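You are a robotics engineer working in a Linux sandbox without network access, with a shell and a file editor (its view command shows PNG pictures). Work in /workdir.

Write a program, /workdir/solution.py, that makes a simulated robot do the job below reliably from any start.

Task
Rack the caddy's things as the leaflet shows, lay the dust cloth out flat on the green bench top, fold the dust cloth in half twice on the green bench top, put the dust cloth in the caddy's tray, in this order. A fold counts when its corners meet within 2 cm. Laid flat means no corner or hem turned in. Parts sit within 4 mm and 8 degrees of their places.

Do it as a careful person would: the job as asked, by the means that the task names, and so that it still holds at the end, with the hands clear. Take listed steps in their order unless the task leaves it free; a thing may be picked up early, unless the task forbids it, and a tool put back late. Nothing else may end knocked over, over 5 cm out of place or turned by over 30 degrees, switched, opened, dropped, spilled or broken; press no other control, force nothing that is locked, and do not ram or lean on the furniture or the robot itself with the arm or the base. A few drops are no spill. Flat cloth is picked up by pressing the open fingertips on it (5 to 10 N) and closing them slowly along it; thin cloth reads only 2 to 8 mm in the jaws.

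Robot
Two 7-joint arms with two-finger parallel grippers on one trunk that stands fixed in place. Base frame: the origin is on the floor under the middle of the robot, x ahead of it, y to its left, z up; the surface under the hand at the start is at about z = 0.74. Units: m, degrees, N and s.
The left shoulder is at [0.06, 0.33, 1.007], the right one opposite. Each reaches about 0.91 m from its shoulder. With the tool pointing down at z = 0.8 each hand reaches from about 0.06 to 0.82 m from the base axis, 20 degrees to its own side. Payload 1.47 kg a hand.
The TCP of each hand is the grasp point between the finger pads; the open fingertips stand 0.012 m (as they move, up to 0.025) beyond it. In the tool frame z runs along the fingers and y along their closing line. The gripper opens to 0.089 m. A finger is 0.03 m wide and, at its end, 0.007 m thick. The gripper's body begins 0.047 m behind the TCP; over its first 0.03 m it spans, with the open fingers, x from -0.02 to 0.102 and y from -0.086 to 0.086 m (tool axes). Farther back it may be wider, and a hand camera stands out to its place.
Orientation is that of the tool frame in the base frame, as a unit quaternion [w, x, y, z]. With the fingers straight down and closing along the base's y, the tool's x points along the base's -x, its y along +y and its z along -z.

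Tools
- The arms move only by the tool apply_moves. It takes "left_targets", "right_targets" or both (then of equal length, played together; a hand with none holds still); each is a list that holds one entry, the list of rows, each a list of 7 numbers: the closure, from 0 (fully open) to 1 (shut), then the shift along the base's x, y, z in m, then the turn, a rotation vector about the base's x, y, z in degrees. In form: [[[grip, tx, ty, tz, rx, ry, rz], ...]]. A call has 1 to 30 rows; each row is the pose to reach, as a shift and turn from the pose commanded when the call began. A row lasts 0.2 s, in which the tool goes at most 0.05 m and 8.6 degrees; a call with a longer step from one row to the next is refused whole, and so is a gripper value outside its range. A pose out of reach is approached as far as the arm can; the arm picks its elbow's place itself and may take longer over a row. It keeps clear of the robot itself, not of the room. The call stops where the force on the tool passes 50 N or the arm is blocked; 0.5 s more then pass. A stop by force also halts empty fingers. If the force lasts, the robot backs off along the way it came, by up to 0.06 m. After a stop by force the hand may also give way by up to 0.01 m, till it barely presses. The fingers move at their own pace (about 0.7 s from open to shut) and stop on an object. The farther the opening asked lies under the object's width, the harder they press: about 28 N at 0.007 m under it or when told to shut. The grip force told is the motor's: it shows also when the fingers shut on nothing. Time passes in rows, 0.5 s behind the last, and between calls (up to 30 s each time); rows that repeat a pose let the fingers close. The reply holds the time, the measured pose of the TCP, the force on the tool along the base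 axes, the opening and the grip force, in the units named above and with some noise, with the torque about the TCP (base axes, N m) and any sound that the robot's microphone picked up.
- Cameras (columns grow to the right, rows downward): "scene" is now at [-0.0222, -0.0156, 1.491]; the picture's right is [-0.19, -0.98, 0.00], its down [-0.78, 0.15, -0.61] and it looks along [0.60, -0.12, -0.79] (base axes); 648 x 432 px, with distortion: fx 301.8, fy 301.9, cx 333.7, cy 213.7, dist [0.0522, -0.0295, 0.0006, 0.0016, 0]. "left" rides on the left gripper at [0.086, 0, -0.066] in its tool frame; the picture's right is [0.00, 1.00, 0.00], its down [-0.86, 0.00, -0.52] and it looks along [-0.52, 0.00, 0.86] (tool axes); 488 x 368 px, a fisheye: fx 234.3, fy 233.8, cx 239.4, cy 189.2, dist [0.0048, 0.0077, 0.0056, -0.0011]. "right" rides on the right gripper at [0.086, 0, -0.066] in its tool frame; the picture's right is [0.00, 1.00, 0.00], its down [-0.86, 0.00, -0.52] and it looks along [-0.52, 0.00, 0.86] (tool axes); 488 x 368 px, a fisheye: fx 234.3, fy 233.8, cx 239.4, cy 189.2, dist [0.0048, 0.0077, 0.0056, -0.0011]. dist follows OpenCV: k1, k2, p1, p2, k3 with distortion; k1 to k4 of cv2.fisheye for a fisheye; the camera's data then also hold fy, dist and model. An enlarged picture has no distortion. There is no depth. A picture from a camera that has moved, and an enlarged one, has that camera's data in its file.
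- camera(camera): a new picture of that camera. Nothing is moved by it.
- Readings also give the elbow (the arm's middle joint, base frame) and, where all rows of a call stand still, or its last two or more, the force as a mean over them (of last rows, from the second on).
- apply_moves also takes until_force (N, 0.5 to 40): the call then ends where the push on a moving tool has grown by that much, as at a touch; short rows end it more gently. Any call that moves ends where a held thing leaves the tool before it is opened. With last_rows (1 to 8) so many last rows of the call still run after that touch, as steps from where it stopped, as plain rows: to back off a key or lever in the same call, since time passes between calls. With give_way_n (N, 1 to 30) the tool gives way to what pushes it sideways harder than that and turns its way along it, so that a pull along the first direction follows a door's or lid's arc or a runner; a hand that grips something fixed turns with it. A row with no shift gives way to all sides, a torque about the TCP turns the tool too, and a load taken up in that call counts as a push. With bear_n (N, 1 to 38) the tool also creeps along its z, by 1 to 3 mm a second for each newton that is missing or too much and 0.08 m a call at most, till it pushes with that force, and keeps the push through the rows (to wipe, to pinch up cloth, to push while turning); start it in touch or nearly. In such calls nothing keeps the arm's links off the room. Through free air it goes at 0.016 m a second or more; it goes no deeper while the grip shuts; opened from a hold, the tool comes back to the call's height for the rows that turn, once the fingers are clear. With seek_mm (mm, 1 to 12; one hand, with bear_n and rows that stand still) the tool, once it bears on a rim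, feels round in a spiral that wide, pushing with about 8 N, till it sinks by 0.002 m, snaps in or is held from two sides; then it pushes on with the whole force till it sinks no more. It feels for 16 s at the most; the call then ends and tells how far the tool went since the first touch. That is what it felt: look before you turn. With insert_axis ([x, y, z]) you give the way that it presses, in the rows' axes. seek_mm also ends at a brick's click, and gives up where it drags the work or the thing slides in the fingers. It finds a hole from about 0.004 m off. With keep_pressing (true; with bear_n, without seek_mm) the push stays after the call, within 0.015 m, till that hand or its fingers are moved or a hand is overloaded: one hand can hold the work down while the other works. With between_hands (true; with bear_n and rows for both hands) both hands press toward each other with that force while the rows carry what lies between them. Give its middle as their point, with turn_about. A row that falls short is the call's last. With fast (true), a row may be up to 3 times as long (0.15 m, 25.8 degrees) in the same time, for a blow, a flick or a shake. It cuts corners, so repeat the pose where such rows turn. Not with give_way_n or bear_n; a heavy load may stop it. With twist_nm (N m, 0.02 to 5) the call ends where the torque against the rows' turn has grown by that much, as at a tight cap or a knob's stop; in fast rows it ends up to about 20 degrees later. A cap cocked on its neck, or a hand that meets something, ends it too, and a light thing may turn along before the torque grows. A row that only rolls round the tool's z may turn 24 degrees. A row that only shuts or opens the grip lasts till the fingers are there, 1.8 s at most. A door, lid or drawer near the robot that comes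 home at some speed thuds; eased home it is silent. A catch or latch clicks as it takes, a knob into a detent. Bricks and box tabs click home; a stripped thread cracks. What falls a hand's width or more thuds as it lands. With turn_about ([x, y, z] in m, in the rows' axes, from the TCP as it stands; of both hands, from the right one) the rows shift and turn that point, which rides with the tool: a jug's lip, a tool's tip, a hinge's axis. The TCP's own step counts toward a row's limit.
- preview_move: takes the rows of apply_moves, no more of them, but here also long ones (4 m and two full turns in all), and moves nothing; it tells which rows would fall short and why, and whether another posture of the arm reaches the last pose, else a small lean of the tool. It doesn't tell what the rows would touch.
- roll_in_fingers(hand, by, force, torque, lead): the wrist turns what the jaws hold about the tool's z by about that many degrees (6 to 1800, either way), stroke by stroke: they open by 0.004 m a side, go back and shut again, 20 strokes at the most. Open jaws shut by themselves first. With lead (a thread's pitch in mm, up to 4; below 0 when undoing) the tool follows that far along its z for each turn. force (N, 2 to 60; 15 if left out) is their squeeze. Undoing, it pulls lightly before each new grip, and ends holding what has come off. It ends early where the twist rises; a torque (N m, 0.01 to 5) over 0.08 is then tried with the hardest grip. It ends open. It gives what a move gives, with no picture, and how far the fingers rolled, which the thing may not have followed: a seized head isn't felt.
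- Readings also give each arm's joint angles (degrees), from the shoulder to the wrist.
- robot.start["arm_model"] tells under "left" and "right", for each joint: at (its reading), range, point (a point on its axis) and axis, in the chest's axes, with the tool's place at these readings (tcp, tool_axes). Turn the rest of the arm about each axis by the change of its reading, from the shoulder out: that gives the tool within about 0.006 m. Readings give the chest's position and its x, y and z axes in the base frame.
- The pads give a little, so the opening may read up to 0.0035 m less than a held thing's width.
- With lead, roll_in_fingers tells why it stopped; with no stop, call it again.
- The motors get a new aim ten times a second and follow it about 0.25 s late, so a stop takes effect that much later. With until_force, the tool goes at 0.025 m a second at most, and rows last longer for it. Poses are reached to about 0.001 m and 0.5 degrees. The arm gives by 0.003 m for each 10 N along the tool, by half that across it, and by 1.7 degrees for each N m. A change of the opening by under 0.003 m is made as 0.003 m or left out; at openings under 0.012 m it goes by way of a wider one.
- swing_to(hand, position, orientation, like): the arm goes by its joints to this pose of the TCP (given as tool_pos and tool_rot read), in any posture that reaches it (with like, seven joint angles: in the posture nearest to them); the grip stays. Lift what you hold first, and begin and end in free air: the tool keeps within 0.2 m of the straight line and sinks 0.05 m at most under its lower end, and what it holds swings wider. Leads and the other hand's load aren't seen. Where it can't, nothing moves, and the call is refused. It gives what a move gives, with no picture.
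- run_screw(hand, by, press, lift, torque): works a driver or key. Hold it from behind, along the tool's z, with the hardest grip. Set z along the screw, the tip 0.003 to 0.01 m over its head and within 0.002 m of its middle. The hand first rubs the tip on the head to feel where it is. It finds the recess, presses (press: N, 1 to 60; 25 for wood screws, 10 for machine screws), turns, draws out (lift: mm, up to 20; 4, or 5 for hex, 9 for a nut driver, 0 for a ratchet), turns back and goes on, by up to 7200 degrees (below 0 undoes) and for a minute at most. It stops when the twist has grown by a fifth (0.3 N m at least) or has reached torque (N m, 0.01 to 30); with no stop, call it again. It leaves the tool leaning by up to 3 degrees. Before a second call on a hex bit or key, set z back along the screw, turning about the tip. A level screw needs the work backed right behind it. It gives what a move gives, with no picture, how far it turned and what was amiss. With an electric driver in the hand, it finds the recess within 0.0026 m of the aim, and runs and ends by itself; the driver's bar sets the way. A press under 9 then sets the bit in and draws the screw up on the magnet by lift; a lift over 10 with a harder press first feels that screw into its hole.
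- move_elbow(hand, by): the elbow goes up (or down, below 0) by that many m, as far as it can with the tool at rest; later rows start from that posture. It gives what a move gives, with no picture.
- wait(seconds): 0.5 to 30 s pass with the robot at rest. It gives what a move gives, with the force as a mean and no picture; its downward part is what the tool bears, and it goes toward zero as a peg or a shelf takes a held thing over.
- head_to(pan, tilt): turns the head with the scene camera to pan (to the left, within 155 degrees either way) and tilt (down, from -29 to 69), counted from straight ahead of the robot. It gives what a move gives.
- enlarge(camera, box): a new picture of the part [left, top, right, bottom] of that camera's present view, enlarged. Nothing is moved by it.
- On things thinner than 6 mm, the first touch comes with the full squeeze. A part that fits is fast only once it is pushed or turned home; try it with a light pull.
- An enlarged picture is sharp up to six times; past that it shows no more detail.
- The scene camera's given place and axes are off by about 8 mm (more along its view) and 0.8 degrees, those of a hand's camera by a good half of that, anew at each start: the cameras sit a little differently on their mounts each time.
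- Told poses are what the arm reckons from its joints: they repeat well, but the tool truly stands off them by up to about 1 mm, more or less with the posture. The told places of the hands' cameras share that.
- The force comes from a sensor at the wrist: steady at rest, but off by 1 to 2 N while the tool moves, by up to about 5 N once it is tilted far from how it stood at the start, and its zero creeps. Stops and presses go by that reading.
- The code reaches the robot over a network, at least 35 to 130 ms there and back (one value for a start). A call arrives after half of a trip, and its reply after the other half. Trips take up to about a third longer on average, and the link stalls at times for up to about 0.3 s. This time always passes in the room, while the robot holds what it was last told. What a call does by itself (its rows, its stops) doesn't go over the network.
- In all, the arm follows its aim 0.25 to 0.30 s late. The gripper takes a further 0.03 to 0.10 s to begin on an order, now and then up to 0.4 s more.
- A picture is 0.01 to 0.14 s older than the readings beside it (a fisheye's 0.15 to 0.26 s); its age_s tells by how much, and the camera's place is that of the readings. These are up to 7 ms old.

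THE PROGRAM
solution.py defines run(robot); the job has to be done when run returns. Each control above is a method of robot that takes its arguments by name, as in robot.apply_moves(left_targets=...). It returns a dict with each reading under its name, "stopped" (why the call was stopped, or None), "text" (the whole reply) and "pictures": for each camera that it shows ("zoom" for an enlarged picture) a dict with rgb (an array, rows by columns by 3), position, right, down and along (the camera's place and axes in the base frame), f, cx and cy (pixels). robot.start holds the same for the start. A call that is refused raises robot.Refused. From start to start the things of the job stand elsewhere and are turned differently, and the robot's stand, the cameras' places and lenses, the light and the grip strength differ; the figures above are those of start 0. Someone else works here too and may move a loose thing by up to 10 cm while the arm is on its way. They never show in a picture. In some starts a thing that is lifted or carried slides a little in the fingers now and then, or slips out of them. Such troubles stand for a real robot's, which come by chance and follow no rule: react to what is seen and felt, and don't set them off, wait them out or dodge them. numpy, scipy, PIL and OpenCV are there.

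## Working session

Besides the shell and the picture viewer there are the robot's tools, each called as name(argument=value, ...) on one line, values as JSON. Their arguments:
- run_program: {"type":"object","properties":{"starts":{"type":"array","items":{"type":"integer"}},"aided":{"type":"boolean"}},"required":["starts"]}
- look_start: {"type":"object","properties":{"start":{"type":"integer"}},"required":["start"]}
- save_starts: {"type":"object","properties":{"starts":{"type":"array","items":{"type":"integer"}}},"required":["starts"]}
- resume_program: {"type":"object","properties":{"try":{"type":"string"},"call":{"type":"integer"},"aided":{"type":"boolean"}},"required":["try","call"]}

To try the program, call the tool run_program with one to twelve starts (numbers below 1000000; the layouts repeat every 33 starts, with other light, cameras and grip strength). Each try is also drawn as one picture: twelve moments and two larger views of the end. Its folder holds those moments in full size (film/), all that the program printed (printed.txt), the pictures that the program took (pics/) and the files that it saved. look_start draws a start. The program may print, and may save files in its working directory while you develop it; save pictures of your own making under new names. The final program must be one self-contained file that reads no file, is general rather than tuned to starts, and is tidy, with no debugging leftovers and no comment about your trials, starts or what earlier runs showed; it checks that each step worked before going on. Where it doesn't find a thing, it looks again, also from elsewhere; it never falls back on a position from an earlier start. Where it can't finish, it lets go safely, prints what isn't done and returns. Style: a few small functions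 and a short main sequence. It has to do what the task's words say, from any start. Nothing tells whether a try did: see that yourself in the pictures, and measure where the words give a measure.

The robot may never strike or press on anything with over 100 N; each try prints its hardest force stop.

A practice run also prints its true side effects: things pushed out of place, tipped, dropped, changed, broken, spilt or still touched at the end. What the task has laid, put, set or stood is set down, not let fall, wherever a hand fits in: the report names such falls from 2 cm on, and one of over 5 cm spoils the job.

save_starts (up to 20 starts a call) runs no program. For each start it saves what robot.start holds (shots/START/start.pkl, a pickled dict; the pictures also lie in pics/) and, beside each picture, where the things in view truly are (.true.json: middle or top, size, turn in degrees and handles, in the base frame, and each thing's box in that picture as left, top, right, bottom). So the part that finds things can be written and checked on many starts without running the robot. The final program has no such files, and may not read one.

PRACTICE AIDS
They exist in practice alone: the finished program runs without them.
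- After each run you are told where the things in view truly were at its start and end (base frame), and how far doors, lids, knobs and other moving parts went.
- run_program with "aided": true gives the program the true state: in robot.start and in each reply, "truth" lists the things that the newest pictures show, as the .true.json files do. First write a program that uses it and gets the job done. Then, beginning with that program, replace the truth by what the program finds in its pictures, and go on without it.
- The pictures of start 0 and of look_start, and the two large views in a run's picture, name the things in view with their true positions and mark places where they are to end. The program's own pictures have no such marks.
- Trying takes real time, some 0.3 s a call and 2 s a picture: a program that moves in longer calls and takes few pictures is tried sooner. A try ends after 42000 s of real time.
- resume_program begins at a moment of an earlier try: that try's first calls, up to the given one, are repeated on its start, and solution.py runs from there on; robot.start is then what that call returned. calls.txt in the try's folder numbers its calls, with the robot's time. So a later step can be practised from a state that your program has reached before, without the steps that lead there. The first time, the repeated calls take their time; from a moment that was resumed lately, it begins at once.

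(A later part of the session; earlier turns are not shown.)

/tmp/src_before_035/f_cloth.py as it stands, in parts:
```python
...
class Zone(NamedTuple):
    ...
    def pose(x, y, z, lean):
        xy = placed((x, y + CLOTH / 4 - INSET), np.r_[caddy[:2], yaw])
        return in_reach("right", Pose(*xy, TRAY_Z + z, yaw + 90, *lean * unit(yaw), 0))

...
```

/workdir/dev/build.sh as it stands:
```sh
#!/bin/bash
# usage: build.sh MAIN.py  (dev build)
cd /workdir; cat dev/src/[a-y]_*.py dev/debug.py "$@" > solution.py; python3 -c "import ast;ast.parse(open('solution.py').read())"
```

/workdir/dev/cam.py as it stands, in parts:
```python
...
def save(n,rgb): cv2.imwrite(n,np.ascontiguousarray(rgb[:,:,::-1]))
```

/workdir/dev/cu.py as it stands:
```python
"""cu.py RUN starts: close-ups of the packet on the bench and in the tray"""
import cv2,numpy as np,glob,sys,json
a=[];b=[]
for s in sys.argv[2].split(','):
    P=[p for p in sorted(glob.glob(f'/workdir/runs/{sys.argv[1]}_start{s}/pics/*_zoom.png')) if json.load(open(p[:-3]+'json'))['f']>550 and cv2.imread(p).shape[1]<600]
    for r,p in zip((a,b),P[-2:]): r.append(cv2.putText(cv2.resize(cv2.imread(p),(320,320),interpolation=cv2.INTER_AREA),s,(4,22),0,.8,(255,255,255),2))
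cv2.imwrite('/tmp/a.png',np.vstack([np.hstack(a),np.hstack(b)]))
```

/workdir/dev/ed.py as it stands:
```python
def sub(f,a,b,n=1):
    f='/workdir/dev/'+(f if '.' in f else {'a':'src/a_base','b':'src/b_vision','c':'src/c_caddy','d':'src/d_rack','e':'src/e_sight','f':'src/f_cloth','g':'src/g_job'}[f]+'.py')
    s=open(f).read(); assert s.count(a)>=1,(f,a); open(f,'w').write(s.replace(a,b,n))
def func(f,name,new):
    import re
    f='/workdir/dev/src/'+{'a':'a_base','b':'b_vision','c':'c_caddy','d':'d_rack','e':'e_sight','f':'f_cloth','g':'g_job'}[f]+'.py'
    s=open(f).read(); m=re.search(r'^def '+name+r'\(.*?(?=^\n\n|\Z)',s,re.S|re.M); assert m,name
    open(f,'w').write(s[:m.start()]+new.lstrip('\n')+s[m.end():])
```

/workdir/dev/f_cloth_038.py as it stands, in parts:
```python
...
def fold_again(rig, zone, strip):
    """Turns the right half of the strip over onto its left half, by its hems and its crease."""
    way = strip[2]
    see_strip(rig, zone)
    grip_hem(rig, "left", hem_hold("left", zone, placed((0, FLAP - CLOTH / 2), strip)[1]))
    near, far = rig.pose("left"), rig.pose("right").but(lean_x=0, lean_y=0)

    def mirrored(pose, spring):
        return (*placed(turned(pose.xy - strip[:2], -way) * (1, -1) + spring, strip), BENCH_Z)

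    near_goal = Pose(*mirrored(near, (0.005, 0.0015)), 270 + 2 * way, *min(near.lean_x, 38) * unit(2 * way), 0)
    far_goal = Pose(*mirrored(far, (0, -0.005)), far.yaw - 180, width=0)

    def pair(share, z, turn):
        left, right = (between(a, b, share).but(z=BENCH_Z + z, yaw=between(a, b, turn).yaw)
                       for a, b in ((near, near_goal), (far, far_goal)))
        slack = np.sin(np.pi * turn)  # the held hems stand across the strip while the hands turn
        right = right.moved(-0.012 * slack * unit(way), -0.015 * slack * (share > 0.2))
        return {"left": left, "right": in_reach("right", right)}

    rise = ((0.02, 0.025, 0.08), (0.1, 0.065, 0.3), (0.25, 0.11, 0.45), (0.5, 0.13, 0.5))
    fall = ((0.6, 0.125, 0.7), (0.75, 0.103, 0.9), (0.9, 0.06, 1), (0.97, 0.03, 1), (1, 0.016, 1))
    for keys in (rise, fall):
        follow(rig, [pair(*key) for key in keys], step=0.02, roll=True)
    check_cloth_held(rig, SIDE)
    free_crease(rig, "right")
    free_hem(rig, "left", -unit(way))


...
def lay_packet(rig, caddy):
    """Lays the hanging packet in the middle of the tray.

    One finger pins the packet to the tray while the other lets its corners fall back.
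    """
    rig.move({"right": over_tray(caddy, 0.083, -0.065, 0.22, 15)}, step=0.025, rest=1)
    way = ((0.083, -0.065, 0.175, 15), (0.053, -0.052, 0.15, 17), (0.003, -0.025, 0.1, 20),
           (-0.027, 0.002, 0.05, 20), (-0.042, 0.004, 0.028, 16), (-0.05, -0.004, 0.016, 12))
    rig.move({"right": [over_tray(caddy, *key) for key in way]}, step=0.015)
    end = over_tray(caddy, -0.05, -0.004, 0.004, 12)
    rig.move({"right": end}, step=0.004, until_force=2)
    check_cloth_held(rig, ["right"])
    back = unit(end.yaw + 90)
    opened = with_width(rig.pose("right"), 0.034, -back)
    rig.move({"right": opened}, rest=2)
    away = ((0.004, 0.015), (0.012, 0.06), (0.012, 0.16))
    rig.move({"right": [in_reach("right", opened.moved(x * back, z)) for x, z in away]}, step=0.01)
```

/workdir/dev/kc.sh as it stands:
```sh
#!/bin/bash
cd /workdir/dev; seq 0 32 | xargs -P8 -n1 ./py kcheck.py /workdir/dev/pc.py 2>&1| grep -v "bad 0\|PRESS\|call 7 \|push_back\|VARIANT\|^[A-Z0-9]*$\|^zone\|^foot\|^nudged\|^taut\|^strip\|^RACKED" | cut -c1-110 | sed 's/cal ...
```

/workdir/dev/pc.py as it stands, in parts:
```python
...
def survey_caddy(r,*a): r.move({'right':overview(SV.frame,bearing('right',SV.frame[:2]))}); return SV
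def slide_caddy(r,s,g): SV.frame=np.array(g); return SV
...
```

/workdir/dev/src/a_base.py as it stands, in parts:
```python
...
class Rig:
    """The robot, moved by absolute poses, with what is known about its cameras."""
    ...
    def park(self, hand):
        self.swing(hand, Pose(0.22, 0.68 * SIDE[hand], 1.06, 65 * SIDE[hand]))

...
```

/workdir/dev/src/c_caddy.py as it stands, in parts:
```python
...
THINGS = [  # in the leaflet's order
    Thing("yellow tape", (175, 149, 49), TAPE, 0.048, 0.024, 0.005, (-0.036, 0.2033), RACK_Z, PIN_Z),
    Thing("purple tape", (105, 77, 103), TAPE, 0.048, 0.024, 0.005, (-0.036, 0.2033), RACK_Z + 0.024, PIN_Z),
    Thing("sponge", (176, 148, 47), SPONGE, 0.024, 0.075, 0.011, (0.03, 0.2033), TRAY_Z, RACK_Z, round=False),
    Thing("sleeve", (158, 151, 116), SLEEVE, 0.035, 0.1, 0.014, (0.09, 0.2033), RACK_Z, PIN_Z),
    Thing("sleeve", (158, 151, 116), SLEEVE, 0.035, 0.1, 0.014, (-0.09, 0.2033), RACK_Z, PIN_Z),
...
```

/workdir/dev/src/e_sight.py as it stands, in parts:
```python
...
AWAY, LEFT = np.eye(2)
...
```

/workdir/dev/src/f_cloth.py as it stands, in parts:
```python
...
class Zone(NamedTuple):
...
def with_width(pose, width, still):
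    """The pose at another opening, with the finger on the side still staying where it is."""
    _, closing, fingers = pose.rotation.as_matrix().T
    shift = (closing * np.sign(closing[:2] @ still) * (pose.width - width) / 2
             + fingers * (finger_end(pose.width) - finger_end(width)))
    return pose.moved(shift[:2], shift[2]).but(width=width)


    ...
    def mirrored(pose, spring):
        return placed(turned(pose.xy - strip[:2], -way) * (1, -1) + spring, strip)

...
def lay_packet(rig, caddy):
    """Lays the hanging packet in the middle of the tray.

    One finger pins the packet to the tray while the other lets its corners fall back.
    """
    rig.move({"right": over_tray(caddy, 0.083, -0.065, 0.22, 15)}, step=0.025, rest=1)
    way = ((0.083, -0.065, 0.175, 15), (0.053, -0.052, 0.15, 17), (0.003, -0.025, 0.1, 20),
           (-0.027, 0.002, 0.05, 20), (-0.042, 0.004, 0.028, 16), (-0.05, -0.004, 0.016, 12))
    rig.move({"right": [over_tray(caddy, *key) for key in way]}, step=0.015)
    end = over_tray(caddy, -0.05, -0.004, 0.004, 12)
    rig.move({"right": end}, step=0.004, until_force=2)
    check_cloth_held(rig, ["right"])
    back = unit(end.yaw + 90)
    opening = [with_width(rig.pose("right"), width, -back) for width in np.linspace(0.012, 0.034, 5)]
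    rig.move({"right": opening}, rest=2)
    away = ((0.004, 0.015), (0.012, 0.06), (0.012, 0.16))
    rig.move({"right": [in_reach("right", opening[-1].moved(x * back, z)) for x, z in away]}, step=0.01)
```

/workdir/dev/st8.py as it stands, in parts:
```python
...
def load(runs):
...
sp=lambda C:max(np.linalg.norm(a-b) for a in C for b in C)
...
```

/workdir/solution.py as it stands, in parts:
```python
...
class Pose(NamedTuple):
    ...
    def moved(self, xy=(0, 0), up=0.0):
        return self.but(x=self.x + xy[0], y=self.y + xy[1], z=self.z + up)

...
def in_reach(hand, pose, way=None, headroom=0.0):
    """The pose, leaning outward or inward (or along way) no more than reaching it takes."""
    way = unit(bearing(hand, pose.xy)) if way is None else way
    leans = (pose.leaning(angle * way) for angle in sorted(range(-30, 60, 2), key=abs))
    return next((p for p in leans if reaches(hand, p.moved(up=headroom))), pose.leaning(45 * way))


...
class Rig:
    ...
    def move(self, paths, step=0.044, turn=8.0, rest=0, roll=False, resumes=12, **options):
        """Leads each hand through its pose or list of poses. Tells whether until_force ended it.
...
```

```bash
cd /workdir; dev/py br.py 045 | grep == | cut -c1-150; dev/py st8.py 045; for s in 546 548; do echo "== $s"; sed -n '/^FLAT/,$p' runs/045_start$s/log.txt | grep -E "true \[\[|^hem|SHORT" | cut -c1-130; done; dev/py cu.py 045 546,548,537,554,529
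```

```text
== 529(1) C take8 lay d80 d13 
== 536(8) C take9 ~ !LOST t=237.7 r:[0.5081, -0.3307, 0.8351] [75.0, -0.0, 0.0] F[0.0, 0.1, lay d90 d14 
== 541(13) C take10 ~ !LOST t=205.9 r:[0.6187, -0.4943, 0.8354] [101.0, -0.0, -0.0] F[0.0, 0. ~ !LOST t=249.4 r:[0.5522, -0.5208, 0.8347] [106.0, 0.0,
== 546(18) C take8 lay d88 d13 
== 551(23) C take9 ~ !LOST t=237.1 r:[0.7054, -0.3229, 0.8347] [-85.0, 0.0, 0.0] F[0.6, -0.3 lay d83 d12 
== 557(29) C take8 lay d79 d11 d14 
== 532(4) D take10 ~ !LOST t=71.1 r:[0.6259, -0.4067, 0.8441] [40.0, -0.0, 0.0] F[-0.1, 0.2, ~ !LOST t=197.4 r:[0.6755, -0.3626, 0.8344] [75.0, -0.0, 
== 537(9) D take8 lay d81 d13 
== 542(14) D take9 ~ !LOST t=174.7 r:[0.4725, -0.3878, 0.835] [-86.0, 0.0, 0.0] F[0.1, 0.0,  lay d80 d14 
== 548(20) D take8 lay d83 d12 
== 554(26) D take8 lay d75 d10 
== 559(31) D take8 lay d83 d13 
045/529 C S 3,8 0,0 F 2,4 : 3,8 8,0 -7,8 =11 | I -85,75 : -1,8 6,4 -4,5 =10 z [1 3 6 7] H10
045/536 C S 3,8 4,4 F 0,1 : 3,8 3,7 5,3 =13 | I -80,72 : 1,9 3,9 1,3 =13 z [1 3 6 6] H14
045/541 C S 3,8 1,1 F 0,0 : 3,7 3,1 -3,7 =9 | I -82,71 : 1,8 1,5 0,5 =10 z [4 4 5 6] H11
045/546 C S 4,14 -7,8 F 1,0 : 5,13 21,27 -14,-10 =34 | I -90,59 : 0,12 14,33 -8,-14 =36 z [ 1  3  1 12] H36
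045/551 C S 2,10 0,2 F 3,7 : 3,9 -8,-2 3,1 =16 | I -79,72 : -1,7 -6,0 1,-2 =13 z [1 4 7 9] H12
045/557 C S 2,11 1,5 F 0,2 : 2,10 6,5 -3,5 =11 | I -83,69 : -1,11 3,6 -2,4 =11 z [1 3 5 7] H11
045/532 D S 1,8 2,6 F 3,2 : 2,8 8,6 -3,4 =11 | I -86,67 : -1,9 5,11 -3,4 =16 z [1 3 6 9] H15
045/537 D S 3,11 4,2 F -1,8 : 4,11 6,-1 0,10 =14 | I -105,69 : 0,10 5,5 1,11 =18 z [1 3 4 7] H18
045/542 D S 2,11 1,1 F 2,4 : 2,10 -1,10 2,-2 =10 | I -85,68 : 2,11 -2,12 6,1 =14 z [1 3 2 5] H14
045/548 D S 3,9 3,4 F 12,2 : 2,9 35,18 5,4 =46 | I -82,57 : -1,9 38,23 18,-1 =60 z [1 3 1 2] H58
045/554 D S 3,11 2,5 F -3,-1 : 2,12 1,8 7,-2 =12 | I -83,63 : -2,11 1,18 3,-7 =18 z [1 3 1 7] H18
045/559 D S 2,10 1,4 F 1,4 : 2,10 3,-2 0,10 =12 | I -104,72 : 0,11 5,2 1,9 =13 z [1 3 5 8] H13
C F 6 [ 3.2  9.2  5.5  6.3 -3.2  2.3 15.6] [0.9 2.  8.6 9.7 6.3 6.  8.7]
C I 6 [-0.2  9.2  3.5  9.5 -2.   0.2 15.5] [ 0.9  1.8  6.  10.8  3.2  6.8  9.2]
D F 6 [ 2.3 10.   8.7  6.5  1.8  4.  17.7] [ 0.7  1.3 12.1  6.8  3.3  4.9 12.6]
D I 6 [-0.3 10.2  8.7 11.8  4.3  2.8 23.2] [ 1.2  0.9 13.4  7.2  6.7  6.1 16.6]
== 546
  peek true [[15, 152, 1], [11, 138, 3], [-19, -195, 3], [-26, -187, -3]] top 0.769 open 0.51 spread 349
  K strip true [[15, 152, 1], [11, 138, 3], [-19, -195, 3], [-26, -187, -3]] top 0.769 open 0.51 spread 349
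hem t=414.4 l:[0.502, -0.168, 0.7471] [90.0, 51.0, 0.0] F[1.3, -0.3, 3.2] T[0.04, -0.18, -0.02] w0.0027 g27.9 
  K grip true [[15, 151, 1], [10, 138, 3], [-18, -193, 24], [-19, -186, 23]] top 0.769 open 0.5 spread 346
  K s1 true [[15, 150, 1], [11, 137, 3], [28, 148, 40], [28, 146, 41]] top 0.781 open 0.26 spread 20
  K free true [[17, 151, 1], [12, 138, 3], [33, 165, 1], [22, 157, 12]] top 0.767 open 0.26 spread 34
  K opened true [[17, 151, 1], [12, 138, 3], [33, 165, 1], [19, 155, 12]] top 0.765 open 0.27 spread 34
   true [[17, 151, 1], [12, 138, 3], [33, 165, 1], [19, 155, 12]] top 0.765 open 0.27 spread 34
   true [[17, 151, 1], [12, 138, 3], [33, 165, 1], [19, 155, 12]] top 0.765 open 0.27 spread 34
   true [[-21, 149, -3], [-25, 135, -1], [-7, 164, 1], [-21, 153, 11]] top 0.765 open 0.28 spread 34
  K pushed true [[-21, 149, -3], [-25, 135, -1], [-7, 164, 1], [-21, 153, 11]] top 0.765 open 0.28 spread 34
hem t=475.6 r:[0.5036, 0.1239, 0.7479] [90.0, 51.0, 0.0] F[2.7, -1.3, 8.6] T[0.02, -0.15, 0.03] w0.0048 g28.4 
  K grip2 true [[-15, 146, 20], [-19, 133, 25], [-12, 162, 6], [-19, 152, 27]] top 0.767 open 0.26 spread 30
  K lifted true [[52, 86, 373], [51, 72, 379], [43, 98, 359], [53, 91, 379]] top 1.119 open 0.11 spread 27
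K laid t 494.1 true [[55, -73, 39], [55, -60, 45], [64, -87, 25], [54, -79, 44]] top 0.791 open 0.24 spread 35
INTRAY t 504.0 true [[90, -71, 1], [90, -59, 3], [76, -92, 1], [84, -78, 12]] top 0.777 open 0.26 spread 35
HOME t 529.0 true [[87, -72, 1], [87, -60, 3], [73, -93, 1], [80, -79, 12]] top 0.776 open 0.26 spread 36
== 548
  peek true [[14, 153, 1], [11, 144, 2], [-28, -191, -4], [-25, -187, -6]] top 0.769 open 0.51 spread 347
  K strip true [[14, 153, 1], [11, 144, 2], [-28, -191, -4], [-25, -187, -6]] top 0.769 open 0.51 spread 347
hem t=413.7 l:[0.349, -0.1687, 0.7475] [90.0, 51.0, -0.0] F[2.6, -0.2, 6.5] T[0.07, -0.43, 0.09] w0.0027 g27.8 
  K grip true [[14, 153, 1], [11, 144, 2], [-25, -189, 27], [-21, -185, 22]] top 0.769 open 0.5 spread 344
  K s1 true [[14, 153, 1], [11, 144, 3], [19, 144, 43], [24, 145, 39]] top 0.783 open 0.25 spread 13
  K free true [[14, 153, 1], [11, 144, 3], [12, 147, 7], [16, 153, 7]] top 0.769 open 0.25 spread 10
  K opened true [[25, 155, 1], [23, 146, 2], [56, 162, 4], [61, 167, 4]] top 0.77 open 0.27 spread 43
   true [[25, 155, 1], [23, 146, 3], [58, 164, 4], [63, 168, 3]] top 0.771 open 0.28 spread 46
   true [[25, 155, 1], [23, 146, 3], [58, 164, 4], [63, 168, 3]] top 0.771 open 0.28 spread 46
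   true [[-25, 148, -2], [-26, 138, 1], [6, 163, 1], [9, 168, 2]] top 0.771 open 0.28 spread 46
  K pushed true [[-25, 148, -2], [-26, 138, 1], [6, 163, 1], [9, 168, 2]] top 0.771 open 0.28 spread 46
hem t=472.9 r:[0.3475, 0.1383, 0.7467] [90.0, 51.0, -0.0] F[3.1, -1.6, 9.7] T[-0.04, -0.09, 0.18] w0.0032 g27.8 
  K grip2 true [[-22, 146, 21], [-23, 137, 23], [2, 164, 2], [5, 170, 4]] top 0.771 open 0.28 spread 43
  K lifted true [[47, 84, 375], [48, 76, 376], [50, 101, 345], [58, 99, 336]] top 1.116 open 0.1 spread 25
K laid t 492.0 true [[56, -60, 35], [55, -48, 35], [45, -76, 2], [27, -76, 2]] top 0.796 open 0.24 spread 52
INTRAY t 500.2 true [[83, -66, 1], [82, -57, 3], [44, -80, 1], [26, -79, 2]] top 0.795 open 0.25 spread 60
HOME t 518.8 true [[82, -69, 1], [81, -60, 3], [42, -82, 1], [27, -82, 2]] top 0.789 open 0.25 spread 58
```

View /tmp/a.png

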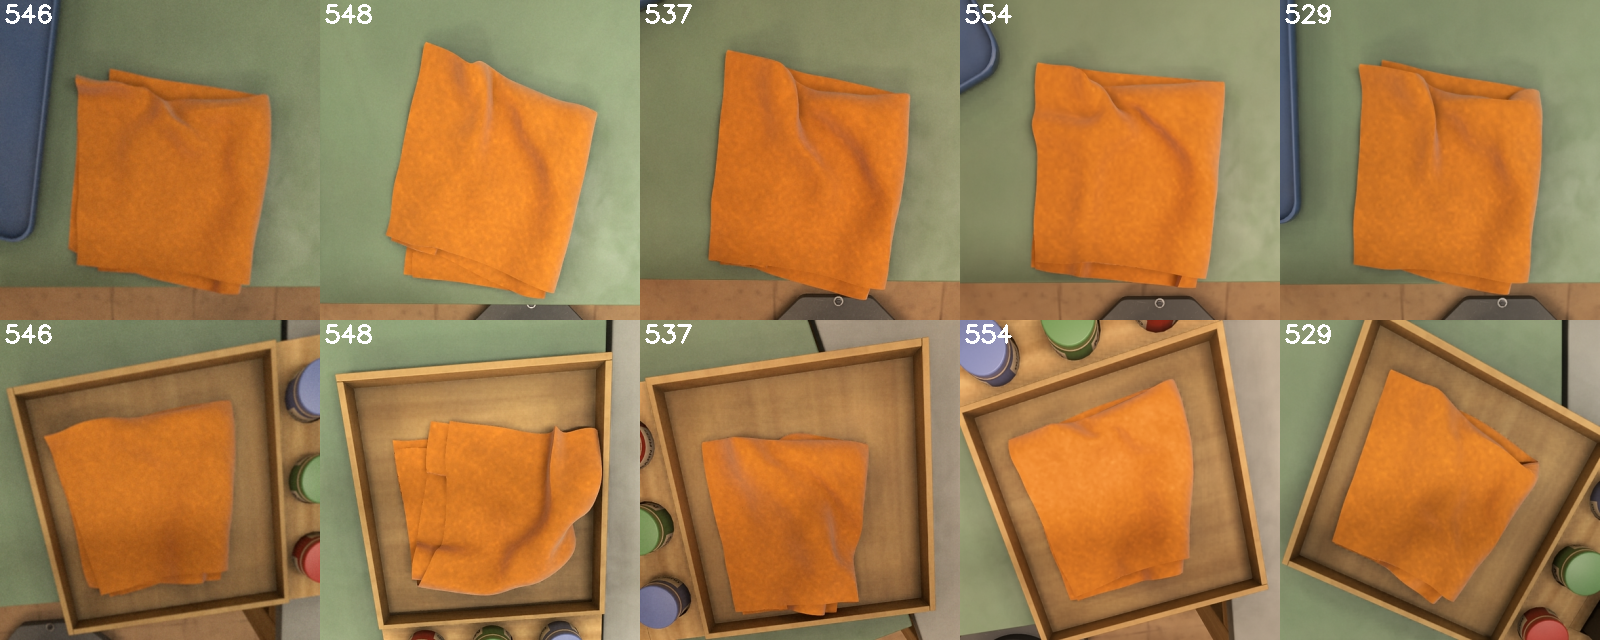

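```bash
cd /workdir; grep -B2 -A1 "^FLAT" runs/045_start546/log.txt | cut -c1-250; grep "SHORT" runs/045_start546/log.txt | cut -c1-150; cat > dev/l.py <<'E'
import sys,glob,re,json,numpy as np
np.set_printoptions(linewidth=170,suppress=True,precision=0)
g=lambda l:np.array(json.loads(re.search(r'true (\[\[.*?\]\])',l)[1]),float)
rows=[]
for run in ('034','035','036','037','044','045'):
  for d in sorted(glob.glob(f'/workdir/runs/{run}_start*')):
    L=open(d+'/log.txt').read().split('\n')
    if 'FOLD2' not in L or L[0][8:]=='S': continue
    last=lambda tag:g([l for l in L[:L.index(tag)] if ' true [[' in l][-1])
    FL=last('FLAT'); b=[k for k,l in enumerate(L) if l.startswith('strip')][0]; S=g([l for l in L[b:] if ' true [[' in l][0])
    edge=float([l for l in L if l.startswith('zone')][0].split()[-1])*1000
    P=L[L.index('FLAT')+1:]; p=[l for l in P if l.startswith('pinched')][0]
    l_,r_=[np.array(json.loads(x))*1000-[edge,0,740] for x in re.findall(r'[lr]:(\[.*?\])',p)]
    w=re.findall(r' w([\d.]+) g([\d.]+)',p)
    ml,mr=(FL[0]+FL[1])/2,(FL[2]+FL[3])/2
    rows.append((d[14:].replace('_start','/'),np.r_[l_[0]-ml[0],ml[1]-l_[1],r_[0]-mr[0],r_[1]-mr[1],np.linalg.norm(FL[2]-FL[3]),np.linalg.norm(FL[1]-FL[2]),(FL[0]-FL[1])[1],(S[0]-S[1])[:2],(S[3]-S[2])[:2],S[2,0],S[3,0]],w))
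A=np.array([r[1] for r in rows]); print('pinch lx ly rx ry | len23 len12 flat01 | S01 | S32 | S2x S3x'); print(A.mean(0).round(1).tolist()); print(A.std(0).round(1).tolist())
for n,a,w in rows:
    if abs(a[9]-A[:,9].mean())>2.6 or abs(a[10]-3)>3.5: print(n,a,w)
print(np.corrcoef(A.T)[9].round(2).tolist())
E
dev/py l.py; ls runs/045_start546/pics/*zoom.png | tail -11 | xargs -n1 basename | tr '\n' ' '
```

```text
seen t 366.1 c [177. -45.] size [333. 331.] yaw 0.0 area 0.962 dent 13
   true [[351, 134, 1], [8, 124, 1], [12, -211, 1], [352, -205, 1]] top 0.746 open 1.0 spread 484
FLAT
pinched t=383.7 l:[0.6792, 0.1053, 0.7647] [-89.0, 0.0, -0.0] F[-0.4, 0.1, -0.7] T[-0.05, -0.06, -0.03] w0.0024 g27.7 r:[0.6806, -0.1832, 0.7652] [90.0, 0.0, -0.0] F[0.3, -0.2, 0.2] T[0.06, 0.05, 0.01] w0.0024 g28.3 
SHORT right pinch [ 0.585  0.233  0.783 77.282  6.804 29.945  0.   ] 0.009 1 [37.3, 54.5, 9.8, 74.2, 19.6, 28.3, -51.4]
pinch lx ly rx ry | len23 len12 flat01 | S01 | S32 | S2x S3x
[-2.3, 22.7, -2.7, 22.7, 340.8, 334.8, 10.0, 2.4, 9.8, 1.5, 3.2, -27.8, -26.3]
[1.6, 1.3, 1.7, 1.4, 1.2, 1.5, 3.2, 1.2, 1.4, 1.8, 1.8, 2.6, 2.6]
035/406 [ -4.  23.  -3.  24. 342. 335.  10.   2.   8.   5.   1. -31. -26.] [('0.0024', '28.1'), ('0.0024', '27.9')]
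036/455 [ -6.  21.  -6.  24. 340. 330.  13.   2.  12.   5.   1. -28. -23.] [('0.0025', '28.0'), ('0.0025', '27.4')]
044/526 [ -1.  23.  -4.  25. 341. 333.  15.   2.  15.   1.   7. -29. -28.] [('0.0027', '5.8'), ('0.0024', '8.4')]
045/546 [ -1.  24.  -2.  25. 340. 335.  10.   4.  14.  -7.   8. -19. -26.] [('0.0024', '27.7'), ('0.0024', '28.3')]
[-0.12, 0.01, -0.22, -0.13, 0.32, 0.14, 0.1, 0.1, -0.24, 1.0, -0.12, -0.34, 0.34]
223_zoom.png 239_zoom.png 244_zoom.png 261_zoom.png 263_zoom.png 267_zoom.png 274_zoom.png 280_zoom.png 282_zoom.png 293_zoom.png 295_zoom.png 
```

```bash
cd /workdir; python3 - <<'E'
from PIL import Image
import glob,json
rows=[]
for s in (546,548,529):
    fs=sorted(glob.glob(f'/workdir/runs/045_start{s}/pics/*.png'))
    L=[f for f in fs if f.endswith('_left.png')][-3:]
    k=fs.index(L[0]); rows.append([fs[k-2]]+L)
im=Image.new('RGB',(4*440,3*330))
for j,r in enumerate(rows):
    for i,f in enumerate(r):
        p=Image.open(f)
        if i: p=p.crop((20,10,380,280))
        im.paste(p.resize((440,330),Image.LANCZOS),(i*440,j*330))
im.save('/tmp/a.png')
E
```

```text
(no output)
```

View /tmp/a.png

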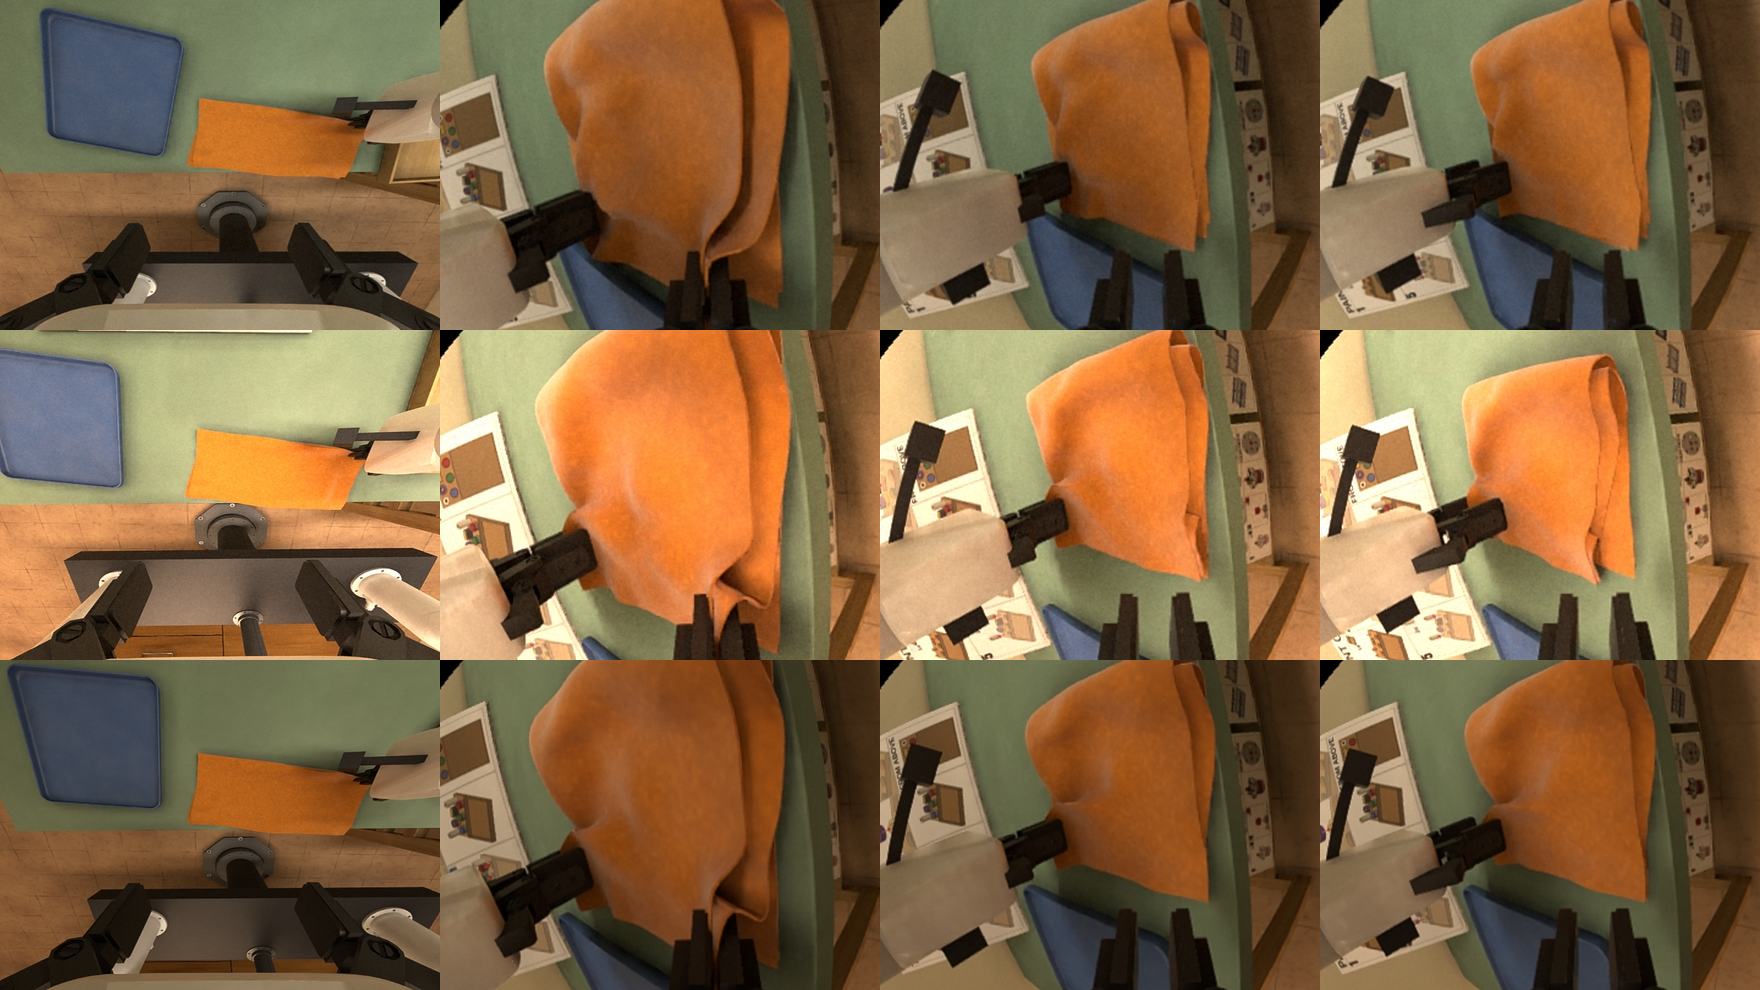

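```bash
cd /workdir; cat > dev/l.py <<'E'
from st8 import *
np.set_printoptions(linewidth=200,suppress=True,precision=1)
def study(name,R):
    R=[r for r in R if 'I' in r]
    out={}
    for k in 'FI':
        X=[]
        for v in {r['s'][:3]+r['v'] if r['s'][:3]<'040' else r['s'][:3] for r in R}:
            G=np.array([r[k][:,:2]-r[k][:2,:2].mean(0) for r in R if (r['s'][:3]+r['v']).startswith(v)])
            G[:,2:]-=np.median(G[:,2:].mean(1),axis=0); X+=list(G)
        X=np.array(X); s=np.array([sp(C) for C in X])
        print(name,k,len(X),'t sd',X[:,2:].mean(1).std(0),'b',(X[:,3]-X[:,2]).mean(0),(X[:,3]-X[:,2]).std(0),'top',np.sort(s)[::-1][:9].round(0),'median',np.median(s).round(1))
study('v1',[r for r in load(['034','035','036','037']) if r['v']!='S'])
study('v2',[r for r in load(['044','045']) if r['s'][4:] not in('504','513','526','548')])
E
dev/py l.py; grep -E "K s1|K free|K opened" -h runs/045_start5{29,32,36,37,41,42,51,54,57,59}/log.txt | cut -c1-85 | awk '{print}' | paste - - - | sed 's/true//g; s/top [0-9.]* *o*p*e*n* *[0-9.]*//g' | tr -s ' ' | cut -c1-230
```

```text
v1 F 44 t sd [3.7 3.7] b [8.  3.7] [2.2 3.3] top [20. 20. 17. 16. 16. 15. 15. 15. 15.] median 12.2
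v1 I 44 t sd [3.7 4.4] b [5.7 3. ] [3.3 5.7] top [23. 19. 19. 17. 17. 17. 16. 16. 16.] median 12.7
v2 F 20 t sd [4.3 4.9] b [0.5 2.8] [5.  5.3] top [31. 19. 15. 15. 14. 14. 13. 13. 12.] median 11.0
v2 I 20 t sd [3.9 5.9] b [-0.1  1.9] [3.1 6.5] top [29. 21. 18. 16. 15. 15. 15. 15. 13.] median 11.1
 K s1 [[15, 189, 1], [12, 180, 3], [22, 183, 41], [26, 185, 38]] 	 K free [[17, 193, 1], [14, 185, 2], [22, 185, 4], [13, 193, 5]] 	 K opened [[17, 193, 1], [14, 185, 2], [22, 185, 4], [16, 192, 6]] 
 K s1 [[14, 120, 1], [12, 112, 3], [20, 115, 45], [25, 115, 40]] 	 K free [[17, 121, 1], [14, 113, 2], [16, 117, 3], [13, 121, 5]] 	 K opened [[18, 121, 1], [16, 113, 3], [24, 119, 4], [21, 123, 5]] 
 K s1 [[14, 190, 1], [11, 182, 2], [18, 183, 43], [24, 183, 37]] 	 K free [[14, 190, 1], [11, 182, 3], [11, 186, 7], [16, 189, 7]] 	 K opened [[14, 190, 1], [11, 182, 3], [14, 189, 5], [19, 192, 6]] 
 K s1 [[15, 127, 1], [12, 115, 2], [22, 116, 41], [27, 118, 37]] 	 K free [[14, 133, 1], [10, 122, 3], [14, 115, 5], [14, 125, 5]] 	 K opened [[14, 133, 1], [11, 122, 3], [15, 117, 6], [14, 126, 4]] 
 K s1 [[16, 124, 1], [13, 117, 3], [21, 118, 42], [26, 121, 39]] 	 K free [[17, 124, 1], [14, 117, 2], [17, 118, 4], [14, 125, 5]] 	 K opened [[17, 124, 1], [14, 117, 2], [17, 118, 4], [14, 125, 6]] 
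 K s1 [[14, 144, 1], [12, 134, 3], [21, 124, 46], [25, 130, 44]] 	 K free [[14, 144, 1], [12, 134, 3], [10, 144, 3], [13, 143, 6]] 	 K opened [[14, 144, 1], [12, 134, 3], [11, 144, 3], [13, 142, 6]] 
 K s1 [[17, 27, 1], [14, 18, 2], [17, 4, 46], [21, 8, 44]] 	 K free [[17, 27, 1], [14, 18, 2], [6, 16, 3], [9, 17, 6]] 	 K opened [[17, 27, 1], [14, 18, 2], [6, 16, 3], [9, 17, 6]] 
 K s1 [[11, 147, 1], [9, 135, 3], [24, 136, 46], [29, 136, 42]] 	 K free [[10, 147, 1], [8, 135, 3], [9, 142, 2], [17, 141, 8]] 	 K opened [[10, 147, 1], [8, 135, 3], [9, 143, 2], [17, 141, 8]] 
 K s1 [[13, 192, 1], [12, 182, 3], [25, 182, 42], [27, 183, 41]] 	 K free [[14, 193, 1], [12, 183, 3], [17, 188, 4], [14, 193, 6]] 	 K opened [[14, 193, 1], [12, 183, 3], [18, 188, 4], [15, 193, 6]] 
 K s1 [[15, 179, 1], [13, 169, 3], [19, 165, 46], [23, 166, 43]] 	 K free [[16, 181, 1], [14, 171, 3], [16, 169, 4], [12, 178, 6]] 	 K opened [[16, 181, 1], [14, 171, 2], [17, 169, 4], [16, 178, 6]] 
```

```bash
cd /workdir; cat > dev/l.py <<'E'
import sys,glob,re,json,numpy as np
from st8 import *
np.set_printoptions(linewidth=170,suppress=True,precision=1)
g=lambda l:np.array(json.loads(re.search(r'true (\[\[.*?\]\])',l)[1]),float)
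ALL=[]
for run in ('034','035','036','037','044','045'):
  rows=[]
  for d in sorted(glob.glob(f'/workdir/runs/{run}_start*')):
    L=open(d+'/log.txt').read().split('\n')
    if 'FOLD2' not in L or L[0][8:]=='S': continue
    last=lambda tag:g([l for l in L[:L.index(tag)] if ' true [[' in l][-1])
    FL=last('FLAT'); b=[k for k,l in enumerate(L) if l.startswith('strip')][0]; S=g([l for l in L[b:] if ' true [[' in l][0]); F=last('FOLD2')
    edge=float([l for l in L if l.startswith('zone')][0].split()[-1])*1000
    P=L[L.index('FLAT')+1:]; p=[l for l in P if l.startswith('pinched')][0]
    l_,r_=[np.array(json.loads(x))*1000-[edge,0,740] for x in re.findall(r'[lr]:(\[.*?\])',p)]
    ml,mr=(FL[0]+FL[1])/2,(FL[2]+FL[3])/2
    rows.append(np.r_[l_[0]-ml[0],r_[0]-mr[0],(S[0]-S[1])[0],(S[3]-S[2])[0],(F[3]-F[2])[0],S[2,0],S[3,0]])
  A=np.array(rows); print(run,A.mean(0),A.std(0))
  if run<'04': ALL+=rows
A=np.array(ALL); print(np.corrcoef(A.T).round(2))
E
dev/py l.py; grep -n "0.00[0-9]* \* AWAY" dev/f_cloth_02[345].py dev/f_cloth_038.py dev/old027/f* | head
```

```text
034 [ -2.4  -2.3   2.8   1.8   8.5 -28.8 -27. ] [1.5 1.7 1.4 1.2 2.2 1.9 2. ]
035 [ -2.1  -3.1   2.2   1.8   8.2 -27.6 -25.8] [1.6 1.2 1.4 1.6 2.6 2.  2.2]
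036 [ -2.5  -2.9   2.5   1.8   7.2 -27.1 -25.3] [1.8 1.7 1.  1.6 2.  2.6 2.6]
037 [ -3.2  -3.1   1.9   1.5   7.8 -28.5 -27. ] [1.3 1.6 0.6 1.5 1.4 2.5 3.1]
044 [ -1.9  -2.    2.    1.1   2.6 -28.6 -27.5] [1.5 1.8 1.2 1.2 3.  1.8 1.6]
045 [ -2.1  -2.7   2.6   1.   -0.7 -26.2 -25.2] [1.4 1.7 0.8 2.7 5.6 3.3 2.9]
[[ 1.   0.3  0.1 -0.3 -0.1  0.3  0.1]
 [ 0.3  1.   0.  -0.3  0.   0.2  0.1]
 [ 0.1  0.   1.   0.2  0.3 -0.1 -0. ]
 [-0.3 -0.3  0.2  1.   0.3 -0.2  0.4]
 [-0.1  0.   0.3  0.3  1.   0.   0.2]
 [ 0.3  0.2 -0.1 -0.2  0.   1.   0.8]
 [ 0.1  0.1 -0.   0.4  0.2  0.8  1. ]]
dev/f_cloth_023.py:180:    middles = {hand: (outline.corner(NEAR, side) + outline.corner(FAR, side)) / 2 - 0.005 * AWAY for hand, side in SIDE.items()}
dev/f_cloth_024.py:187:    middles = {hand: (outline.corner(NEAR, side) + outline.corner(FAR, side)) / 2 - 0.005 * AWAY for hand, side in SIDE.items()}
dev/f_cloth_038.py:228:    middles = {hand: (outline.corner(NEAR, side) + outline.corner(FAR, side)) / 2 - 0.001 * AWAY
```

```bash
cd /workdir; ls runs/038_start990 | head; cat runs/038_start990/printed.txt | head -5 | cut -c1-300; for r in 034 035 036 037; do grep -o "mirrored(near[^B]*" dev/m_$r.py; done; diff <(sed -n '/^def fold_again/,/^def draw_to/p' dev/f_cloth_038.py) <(sed -n '/^def fold_again/,/^def draw_to/p' dev/final_v1.py) && echo same
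```

```text
calls.txt
film
film.png
pics
printed.txt
solution.py
mirrored(near.xy, (0.006, 0.005)), 
same
```

```bash
cd /workdir; for r in 034 035 036 037; do grep -h "near_goal =\|far_goal =\|/ 2 - 0.00[0-9]* \* AWAY" $(ls -d runs/${r}_* | head -1)/solution.py | cut -c1-130; echo; done; cat > dev/l.py <<'E'
from st8 import *
np.set_printoptions(linewidth=200,suppress=True,precision=1)
R=[r for r in load(['034','035','036','037']) if r['v']!='S' and 'I' in r]
for v in sorted({r['s'][:3]+r['v'] for r in R}):
    G=[r for r in R if r['s'][:3]+r['v']==v]
    T=np.array([np.r_[(r['F'][2:].mean(0)-r['F'][:2].mean(0))[:2],(r['I'][2:].mean(0)-r['I'][:2].mean(0))[:2]] for r in G]); print(v,len(G),T.mean(0),T.std(0))
E
dev/py l.py
```

```text
    middles = {hand: (outline.corner(NEAR, side) + outline.corner(FAR, side)) / 2 - 0.002 * AWAY for hand, side in SIDE.items()}
    near_goal = Pose(*mirrored(near.xy, (0.006, 0.002)), BENCH_Z + 0.016, 270 + 2 * way, *min(near.lean_x, 38) * unit(2 * way), 0)
    far_goal = Pose(*mirrored(far.xy, (0, -0.006)), BENCH_Z + 0.016, far.yaw - 180, width=0)
    near_goal = Pose(*mirrored(near.xy, (0.006, 0.005)), BENCH_Z + 0.016, 270 + 2 * way, *min(near.lean_x, 38) * unit(2 * way), 0)
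    far_goal = Pose(*mirrored(far.xy, (0, -0.004)), BENCH_Z + 0.016, far.yaw - 180, width=0)

    middles = {hand: (outline.corner(NEAR, side) + outline.corner(FAR, side)) / 2 - 0.0035 * AWAY
    near_goal = Pose(*mirrored(near, (0.006, 0.004)), 270 + 2 * way, *min(near.lean_x, 38) * unit(2 * way), 0)
    far_goal = Pose(*mirrored(far, (0, -0.005)), far.yaw - 180, width=0)

    middles = {hand: (outline.corner(NEAR, side) + outline.corner(FAR, side)) / 2 - 0.0035 * AWAY
    near_goal = Pose(*mirrored(near, (0.004, 0.0035)), 270 + 2 * way, *min(near.lean_x, 38) * unit(2 * way), 0)
    far_goal = Pose(*mirrored(far, (0, -0.005)), far.yaw - 180, width=0)

    middles = {hand: (outline.corner(NEAR, side) + outline.corner(FAR, side)) / 2 - 0.0035 * AWAY
    near_goal = Pose(*mirrored(near, (0.005, 0.0005)), 270 + 2 * way, *min(near.lean_x, 38) * unit(2 * way), 0)
    far_goal = Pose(*mirrored(far, (0, -0.005)), far.yaw - 180, width=0)

034B 6 [ 2.1 -0.3  4.2  4.8] [3.3 3.8 2.9 4.9]
034H 6 [-0.4 -1.1  1.9  3.3] [2.5 3.1 2.4 4.1]
0350 12 [1.8 1.3 3.7 6.3] [5.  4.1 5.  5.1]
036P 6 [0.6 0.  2.8 4.8] [3.  2.  3.  4.9]
036Q 6 [1.6 3.4 2.8 7.2] [3.5 3.1 3.4 2.5]
037L 4 [-2.  -3.2  0.9 -1.4] [3.5 5.4 4.4 4.1]
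037N 4 [-1.5 -4.2  1.4  0.4] [1.9 3.2 1.7 1.6]
```

```bash
cd /workdir; cp dev/src/f_cloth.py dev/f_cloth_045.py; cp dev/f_cloth_038.py dev/src/f_cloth.py; cat > dev/l.py <<'E'
from ed import *
sub('f','/ 2 - 0.001 * AWAY','/ 2 - 0.003 * AWAY')
sub('f','mirrored(near, (0.005, 0.0015))','mirrored(near, (0.004, 0.001))')
sub('f','mirrored(far, (0, -0.005))','mirrored(far, (-0.001, -0.005))')
sub('f','''    opened = with_width(rig.pose("right"), 0.034, -back)
    rig.move({"right": opened}, rest=2)
''','''    opening = [with_width(rig.pose("right"), width, -back) for width in np.linspace(0.012, 0.034, 5)]
    rig.move({"right": opening}, rest=2)
''')
sub('f','in_reach("right", opened.moved(x * back, z)) for x, z in away','in_reach("right", opening[-1].moved(x * back, z)) for x, z in away')
E
cd dev; python3 l.py; cd ..; dev/build.sh /dev/null; timeout 550 dev/kc.sh; cat dev/src/[a-y]_*.py > solution.py; python3 -m pyflakes solution.py 2>&1 | head; awk 'length>120' solution.py | wc -l; wc -l solution.py; cat dev/src/e_sight.py; cp solution.py dev/final_v3.py
```

```text
      4 -
      2 UNREACHABLE  right [0.818 0.1   0.752] 0.01 [ 48. 109. -95.  27.  -2.  20.  19.]
      1 UNREACHABLE  right [0.818 0.1   0.752] 0.01 [ 48. 108. -94.  27.  -4.  20.  20.]
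      1 UNREACHABLE  left [0.269 0.113 0.791] 0.004 [  1. -25.  60. 179. -13.  -6. -29.]
      1 ARMS CLOSE  0.13 ['grip_hem', 'swing', 'swing_to']
      1 ARMS CLOSE  0.129 ['grip_hem', 'swing', 'swing_to']
      1 ARMS CLOSE  0.122 ['grip_hem', 'swing', 'swing_to']
      1 ARMS CLOSE  0.122 ['fold_twice', 'fold_again', 'grip_hem']
      1    in free_hem fold_again 8
python3.13: No module named pyflakes
0
1279 solution.py


# --------------------------------------------------------- seeing the cloth

CLOTH = 0.34  # its side
CLOTH_COLOUR = (170, 102, 32)
AWAY, LEFT = np.eye(2)
NEAR, FAR = -1, 1


class Outline:
    """The cloth's outline on the plane z: its area, its corners and the rectangle of its sides.

    Wood in the shade is nearly as orange, so the window (centre, half, yaw) should leave the caddy out.
    """

    def __init__(self, view, centre, half, z, yaw=0.0):
        points = placed(grid(0, half, 0.001), np.r_[centre, yaw])
        mask = likeness(cv2.GaussianBlur(view.plan(points, z), (0, 0), 1.0), CLOTH_COLOUR, 0.42) > 0.5
        mask = cv2.morphologyEx(mask.astype(np.uint8), cv2.MORPH_OPEN, np.ones((5, 5)))
        mask = cv2.morphologyEx(mask, cv2.MORPH_CLOSE, np.ones((15, 15)))
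        contours, _ = cv2.findContours(mask, cv2.RETR_EXTERNAL, cv2.CHAIN_APPROX_NONE)
        contour = max(contours, key=cv2.contourArea, default=None)
        self.area = 0 if contour is None else cv2.contourArea(contour) * 1e-6
        if self.area < 0.1 * CLOTH ** 2:
            raise Failed("the cloth was not found")
        self.rim = points[contour[:, 0, 1], contour[:, 0, 0]]
        middle, _, angle = cv2.minAreaRect(np.float32(1000 * self.rim))
        box = np.r_[np.array(middle) / 1000, wrap(angle, 0, 90)]
        local = turned(self.rim - box[:2], -box[2])
        central = abs(local) < 0.7 * local.max(axis=0)
        sides = np.array([[np.median(local[central[:, 1 - k] & (sign * local[:, k] > 0), k]) for k in (0, 1)]
                          for sign in (-1, 1)])
        self.centre, self.yaw, self.size = placed(sides.mean(axis=0), box), box[2], sides[1] - sides[0]

    def point(self, away, left):
        return placed((away, left), np.r_[self.centre, self.yaw])

    def corner(self, end, side):
        return self.rim[np.argmax(self.rim @ turned((end, 1.3 * side), self.yaw))]

    def near_side(self, y):
        return np.median([self.rim[abs(self.rim[:, 1] - y - step) < 0.002, 0].min() for step in (-0.01, 0, 0.01)])

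    def dent(self):
        """How far the worst corner or hem falls short of the spread cloth's."""
        local = abs(turned(self.rim - self.centre, -self.yaw))
        corners = [distance(self.rim, self.point(end * CLOTH / 2, side * CLOTH / 2)).min()
                   for end in (NEAR, FAR) for side in SIDE.values()]
        return max(CLOTH / 2 - local.max(axis=1).min(), *corners, *(CLOTH - self.size))


def bench_edge(view, y):
    """Where the bench's green top begins."""
    points = grid((0.45, y), (0.27, 0.2), 0.001)
    rgb = view.plan(points, BENCH_Z)
    green = np.percentile(rgb @ [-1, 2, -1] / (rgb.sum(axis=2) + 1), 60, axis=0) > 0.09
    first = np.flatnonzero(np.convolve(green, np.ones(20), "valid") == 20)
    if not first.size:
        raise Failed("the bench was not found")
    return points[0, first[0], 0] + 0.006


def nearest_obstacle(view, zone):
    """The nearest point where the bare bench ends behind the zone."""
    points = grid((zone.edge + 0.35, zone.y), (0.1, CLOTH / 2 + 0.015), 0.002)
    covered = likeness(cv2.GaussianBlur(view.plan(points, BENCH_Z), (0, 0), 1.0), BENCH_COLOUR, 0.19) < 0.5
    covered = cv2.erode(covered.astype(np.uint8), np.ones((13, 3), np.uint8), anchor=(0, 6))
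    covered[:, -1] = 1
    row = covered.argmax(axis=1).argmin()
    return points[row, covered[row].argmax()]
```

```bash
cd /workdir; cat > dev/m_turn.py <<'E'
def run(robot):
    rig=Rig(robot); rig.mounts['right']=np.array([0.4003,0.4114,0.4765,4.2522,-2.4689,-1.8433])*1e-3
    s=survey_caddy(rig,np.array([0.6847,-0.1215,-171.2]),list(THINGS))
    s=slide_caddy(rig,s,np.array([0.6327,-0.071,-148.95]))
    for turn in (-25,0):
        s=slide_caddy(rig,s,np.array([0.6327,-0.071,-148.95+turn]))
    rig.park('right')
E
dev/build.sh dev/m_turn.py
```

```text
(no output)
```

resume_program(try="044_start526", call=339, aided=true)

```text
start 526: the program ran to its end; ended at 807 s after 101 calls; force stops 0; side effects: none; picture: runs/046_start526/film.png
truly, at the start (base frame, m): blue tester pot middle [0.532, -0.045, 0.774], turned -59.0 degrees; green tester pot middle [0.657, 0.03, 0.774], turned -59.0 degrees; red tester pot middle [0.733, -0.095, 0.774], turned -59.0 degrees; roller sleeve middle [0.67, -0.132, 0.796], turned -149.0 degrees; roller sleeve middle [0.608, -0.17, 0.796], turned -149.0 degrees; yellow edging tape middle [0.667, -0.049, 0.758], turned -149.0 degrees; purple edging tape middle [0.598, -0.091, 0.758], turned -149.0 degrees; sanding sponge middle [0.595, -0.008, 0.783], turned 121.0 degrees; dust cloth middle [0.641, 0.324, 0.757], its own corners [[0.728, 0.454, 0.745], [0.523, 0.403, 0.745], [0.54, 0.2, 0.755], [0.763, 0.247, 0.745]], 43% lying open; green bench top top [0.771, 0.03, 0.74], turned -90.0 degrees; caddy's tray top [0.632, -0.07, 0.746], turned -149.0 degrees; cloth tray middle [0.642, 0.322, 0.748], turned -77.0 degrees
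truly, at the end (base frame, m): blue tester pot middle [0.76, -0.17, 0.774], turned 20.0 degrees; green tester pot middle [0.697, -0.204, 0.774], turned 10.0 degrees; red tester pot middle [0.633, -0.237, 0.774], turned -34.0 degrees; roller sleeve middle [0.644, -0.295, 0.816], turned -153.0 degrees; roller sleeve middle [0.803, -0.21, 0.816], turned -157.0 degrees; yellow edging tape middle [0.755, -0.236, 0.778], turned 171.0 degrees; purple edging tape middle [0.755, -0.236, 0.802], turned -170.0 degrees; sanding sponge middle [0.697, -0.268, 0.783], turned 28.0 degrees; dust cloth middle [0.633, -0.057, 0.754], its own corners [[0.663, 0.046, 0.747], [0.649, 0.04, 0.749], [0.663, 0.044, 0.749], [0.669, 0.044, 0.75]], 24% lying open; green bench top top [0.771, 0.03, 0.74], turned -90.0 degrees; caddy's tray top [0.627, -0.073, 0.746], turned -152.0 degrees; cloth tray middle [0.642, 0.322, 0.748], turned -77.0 degrees
```

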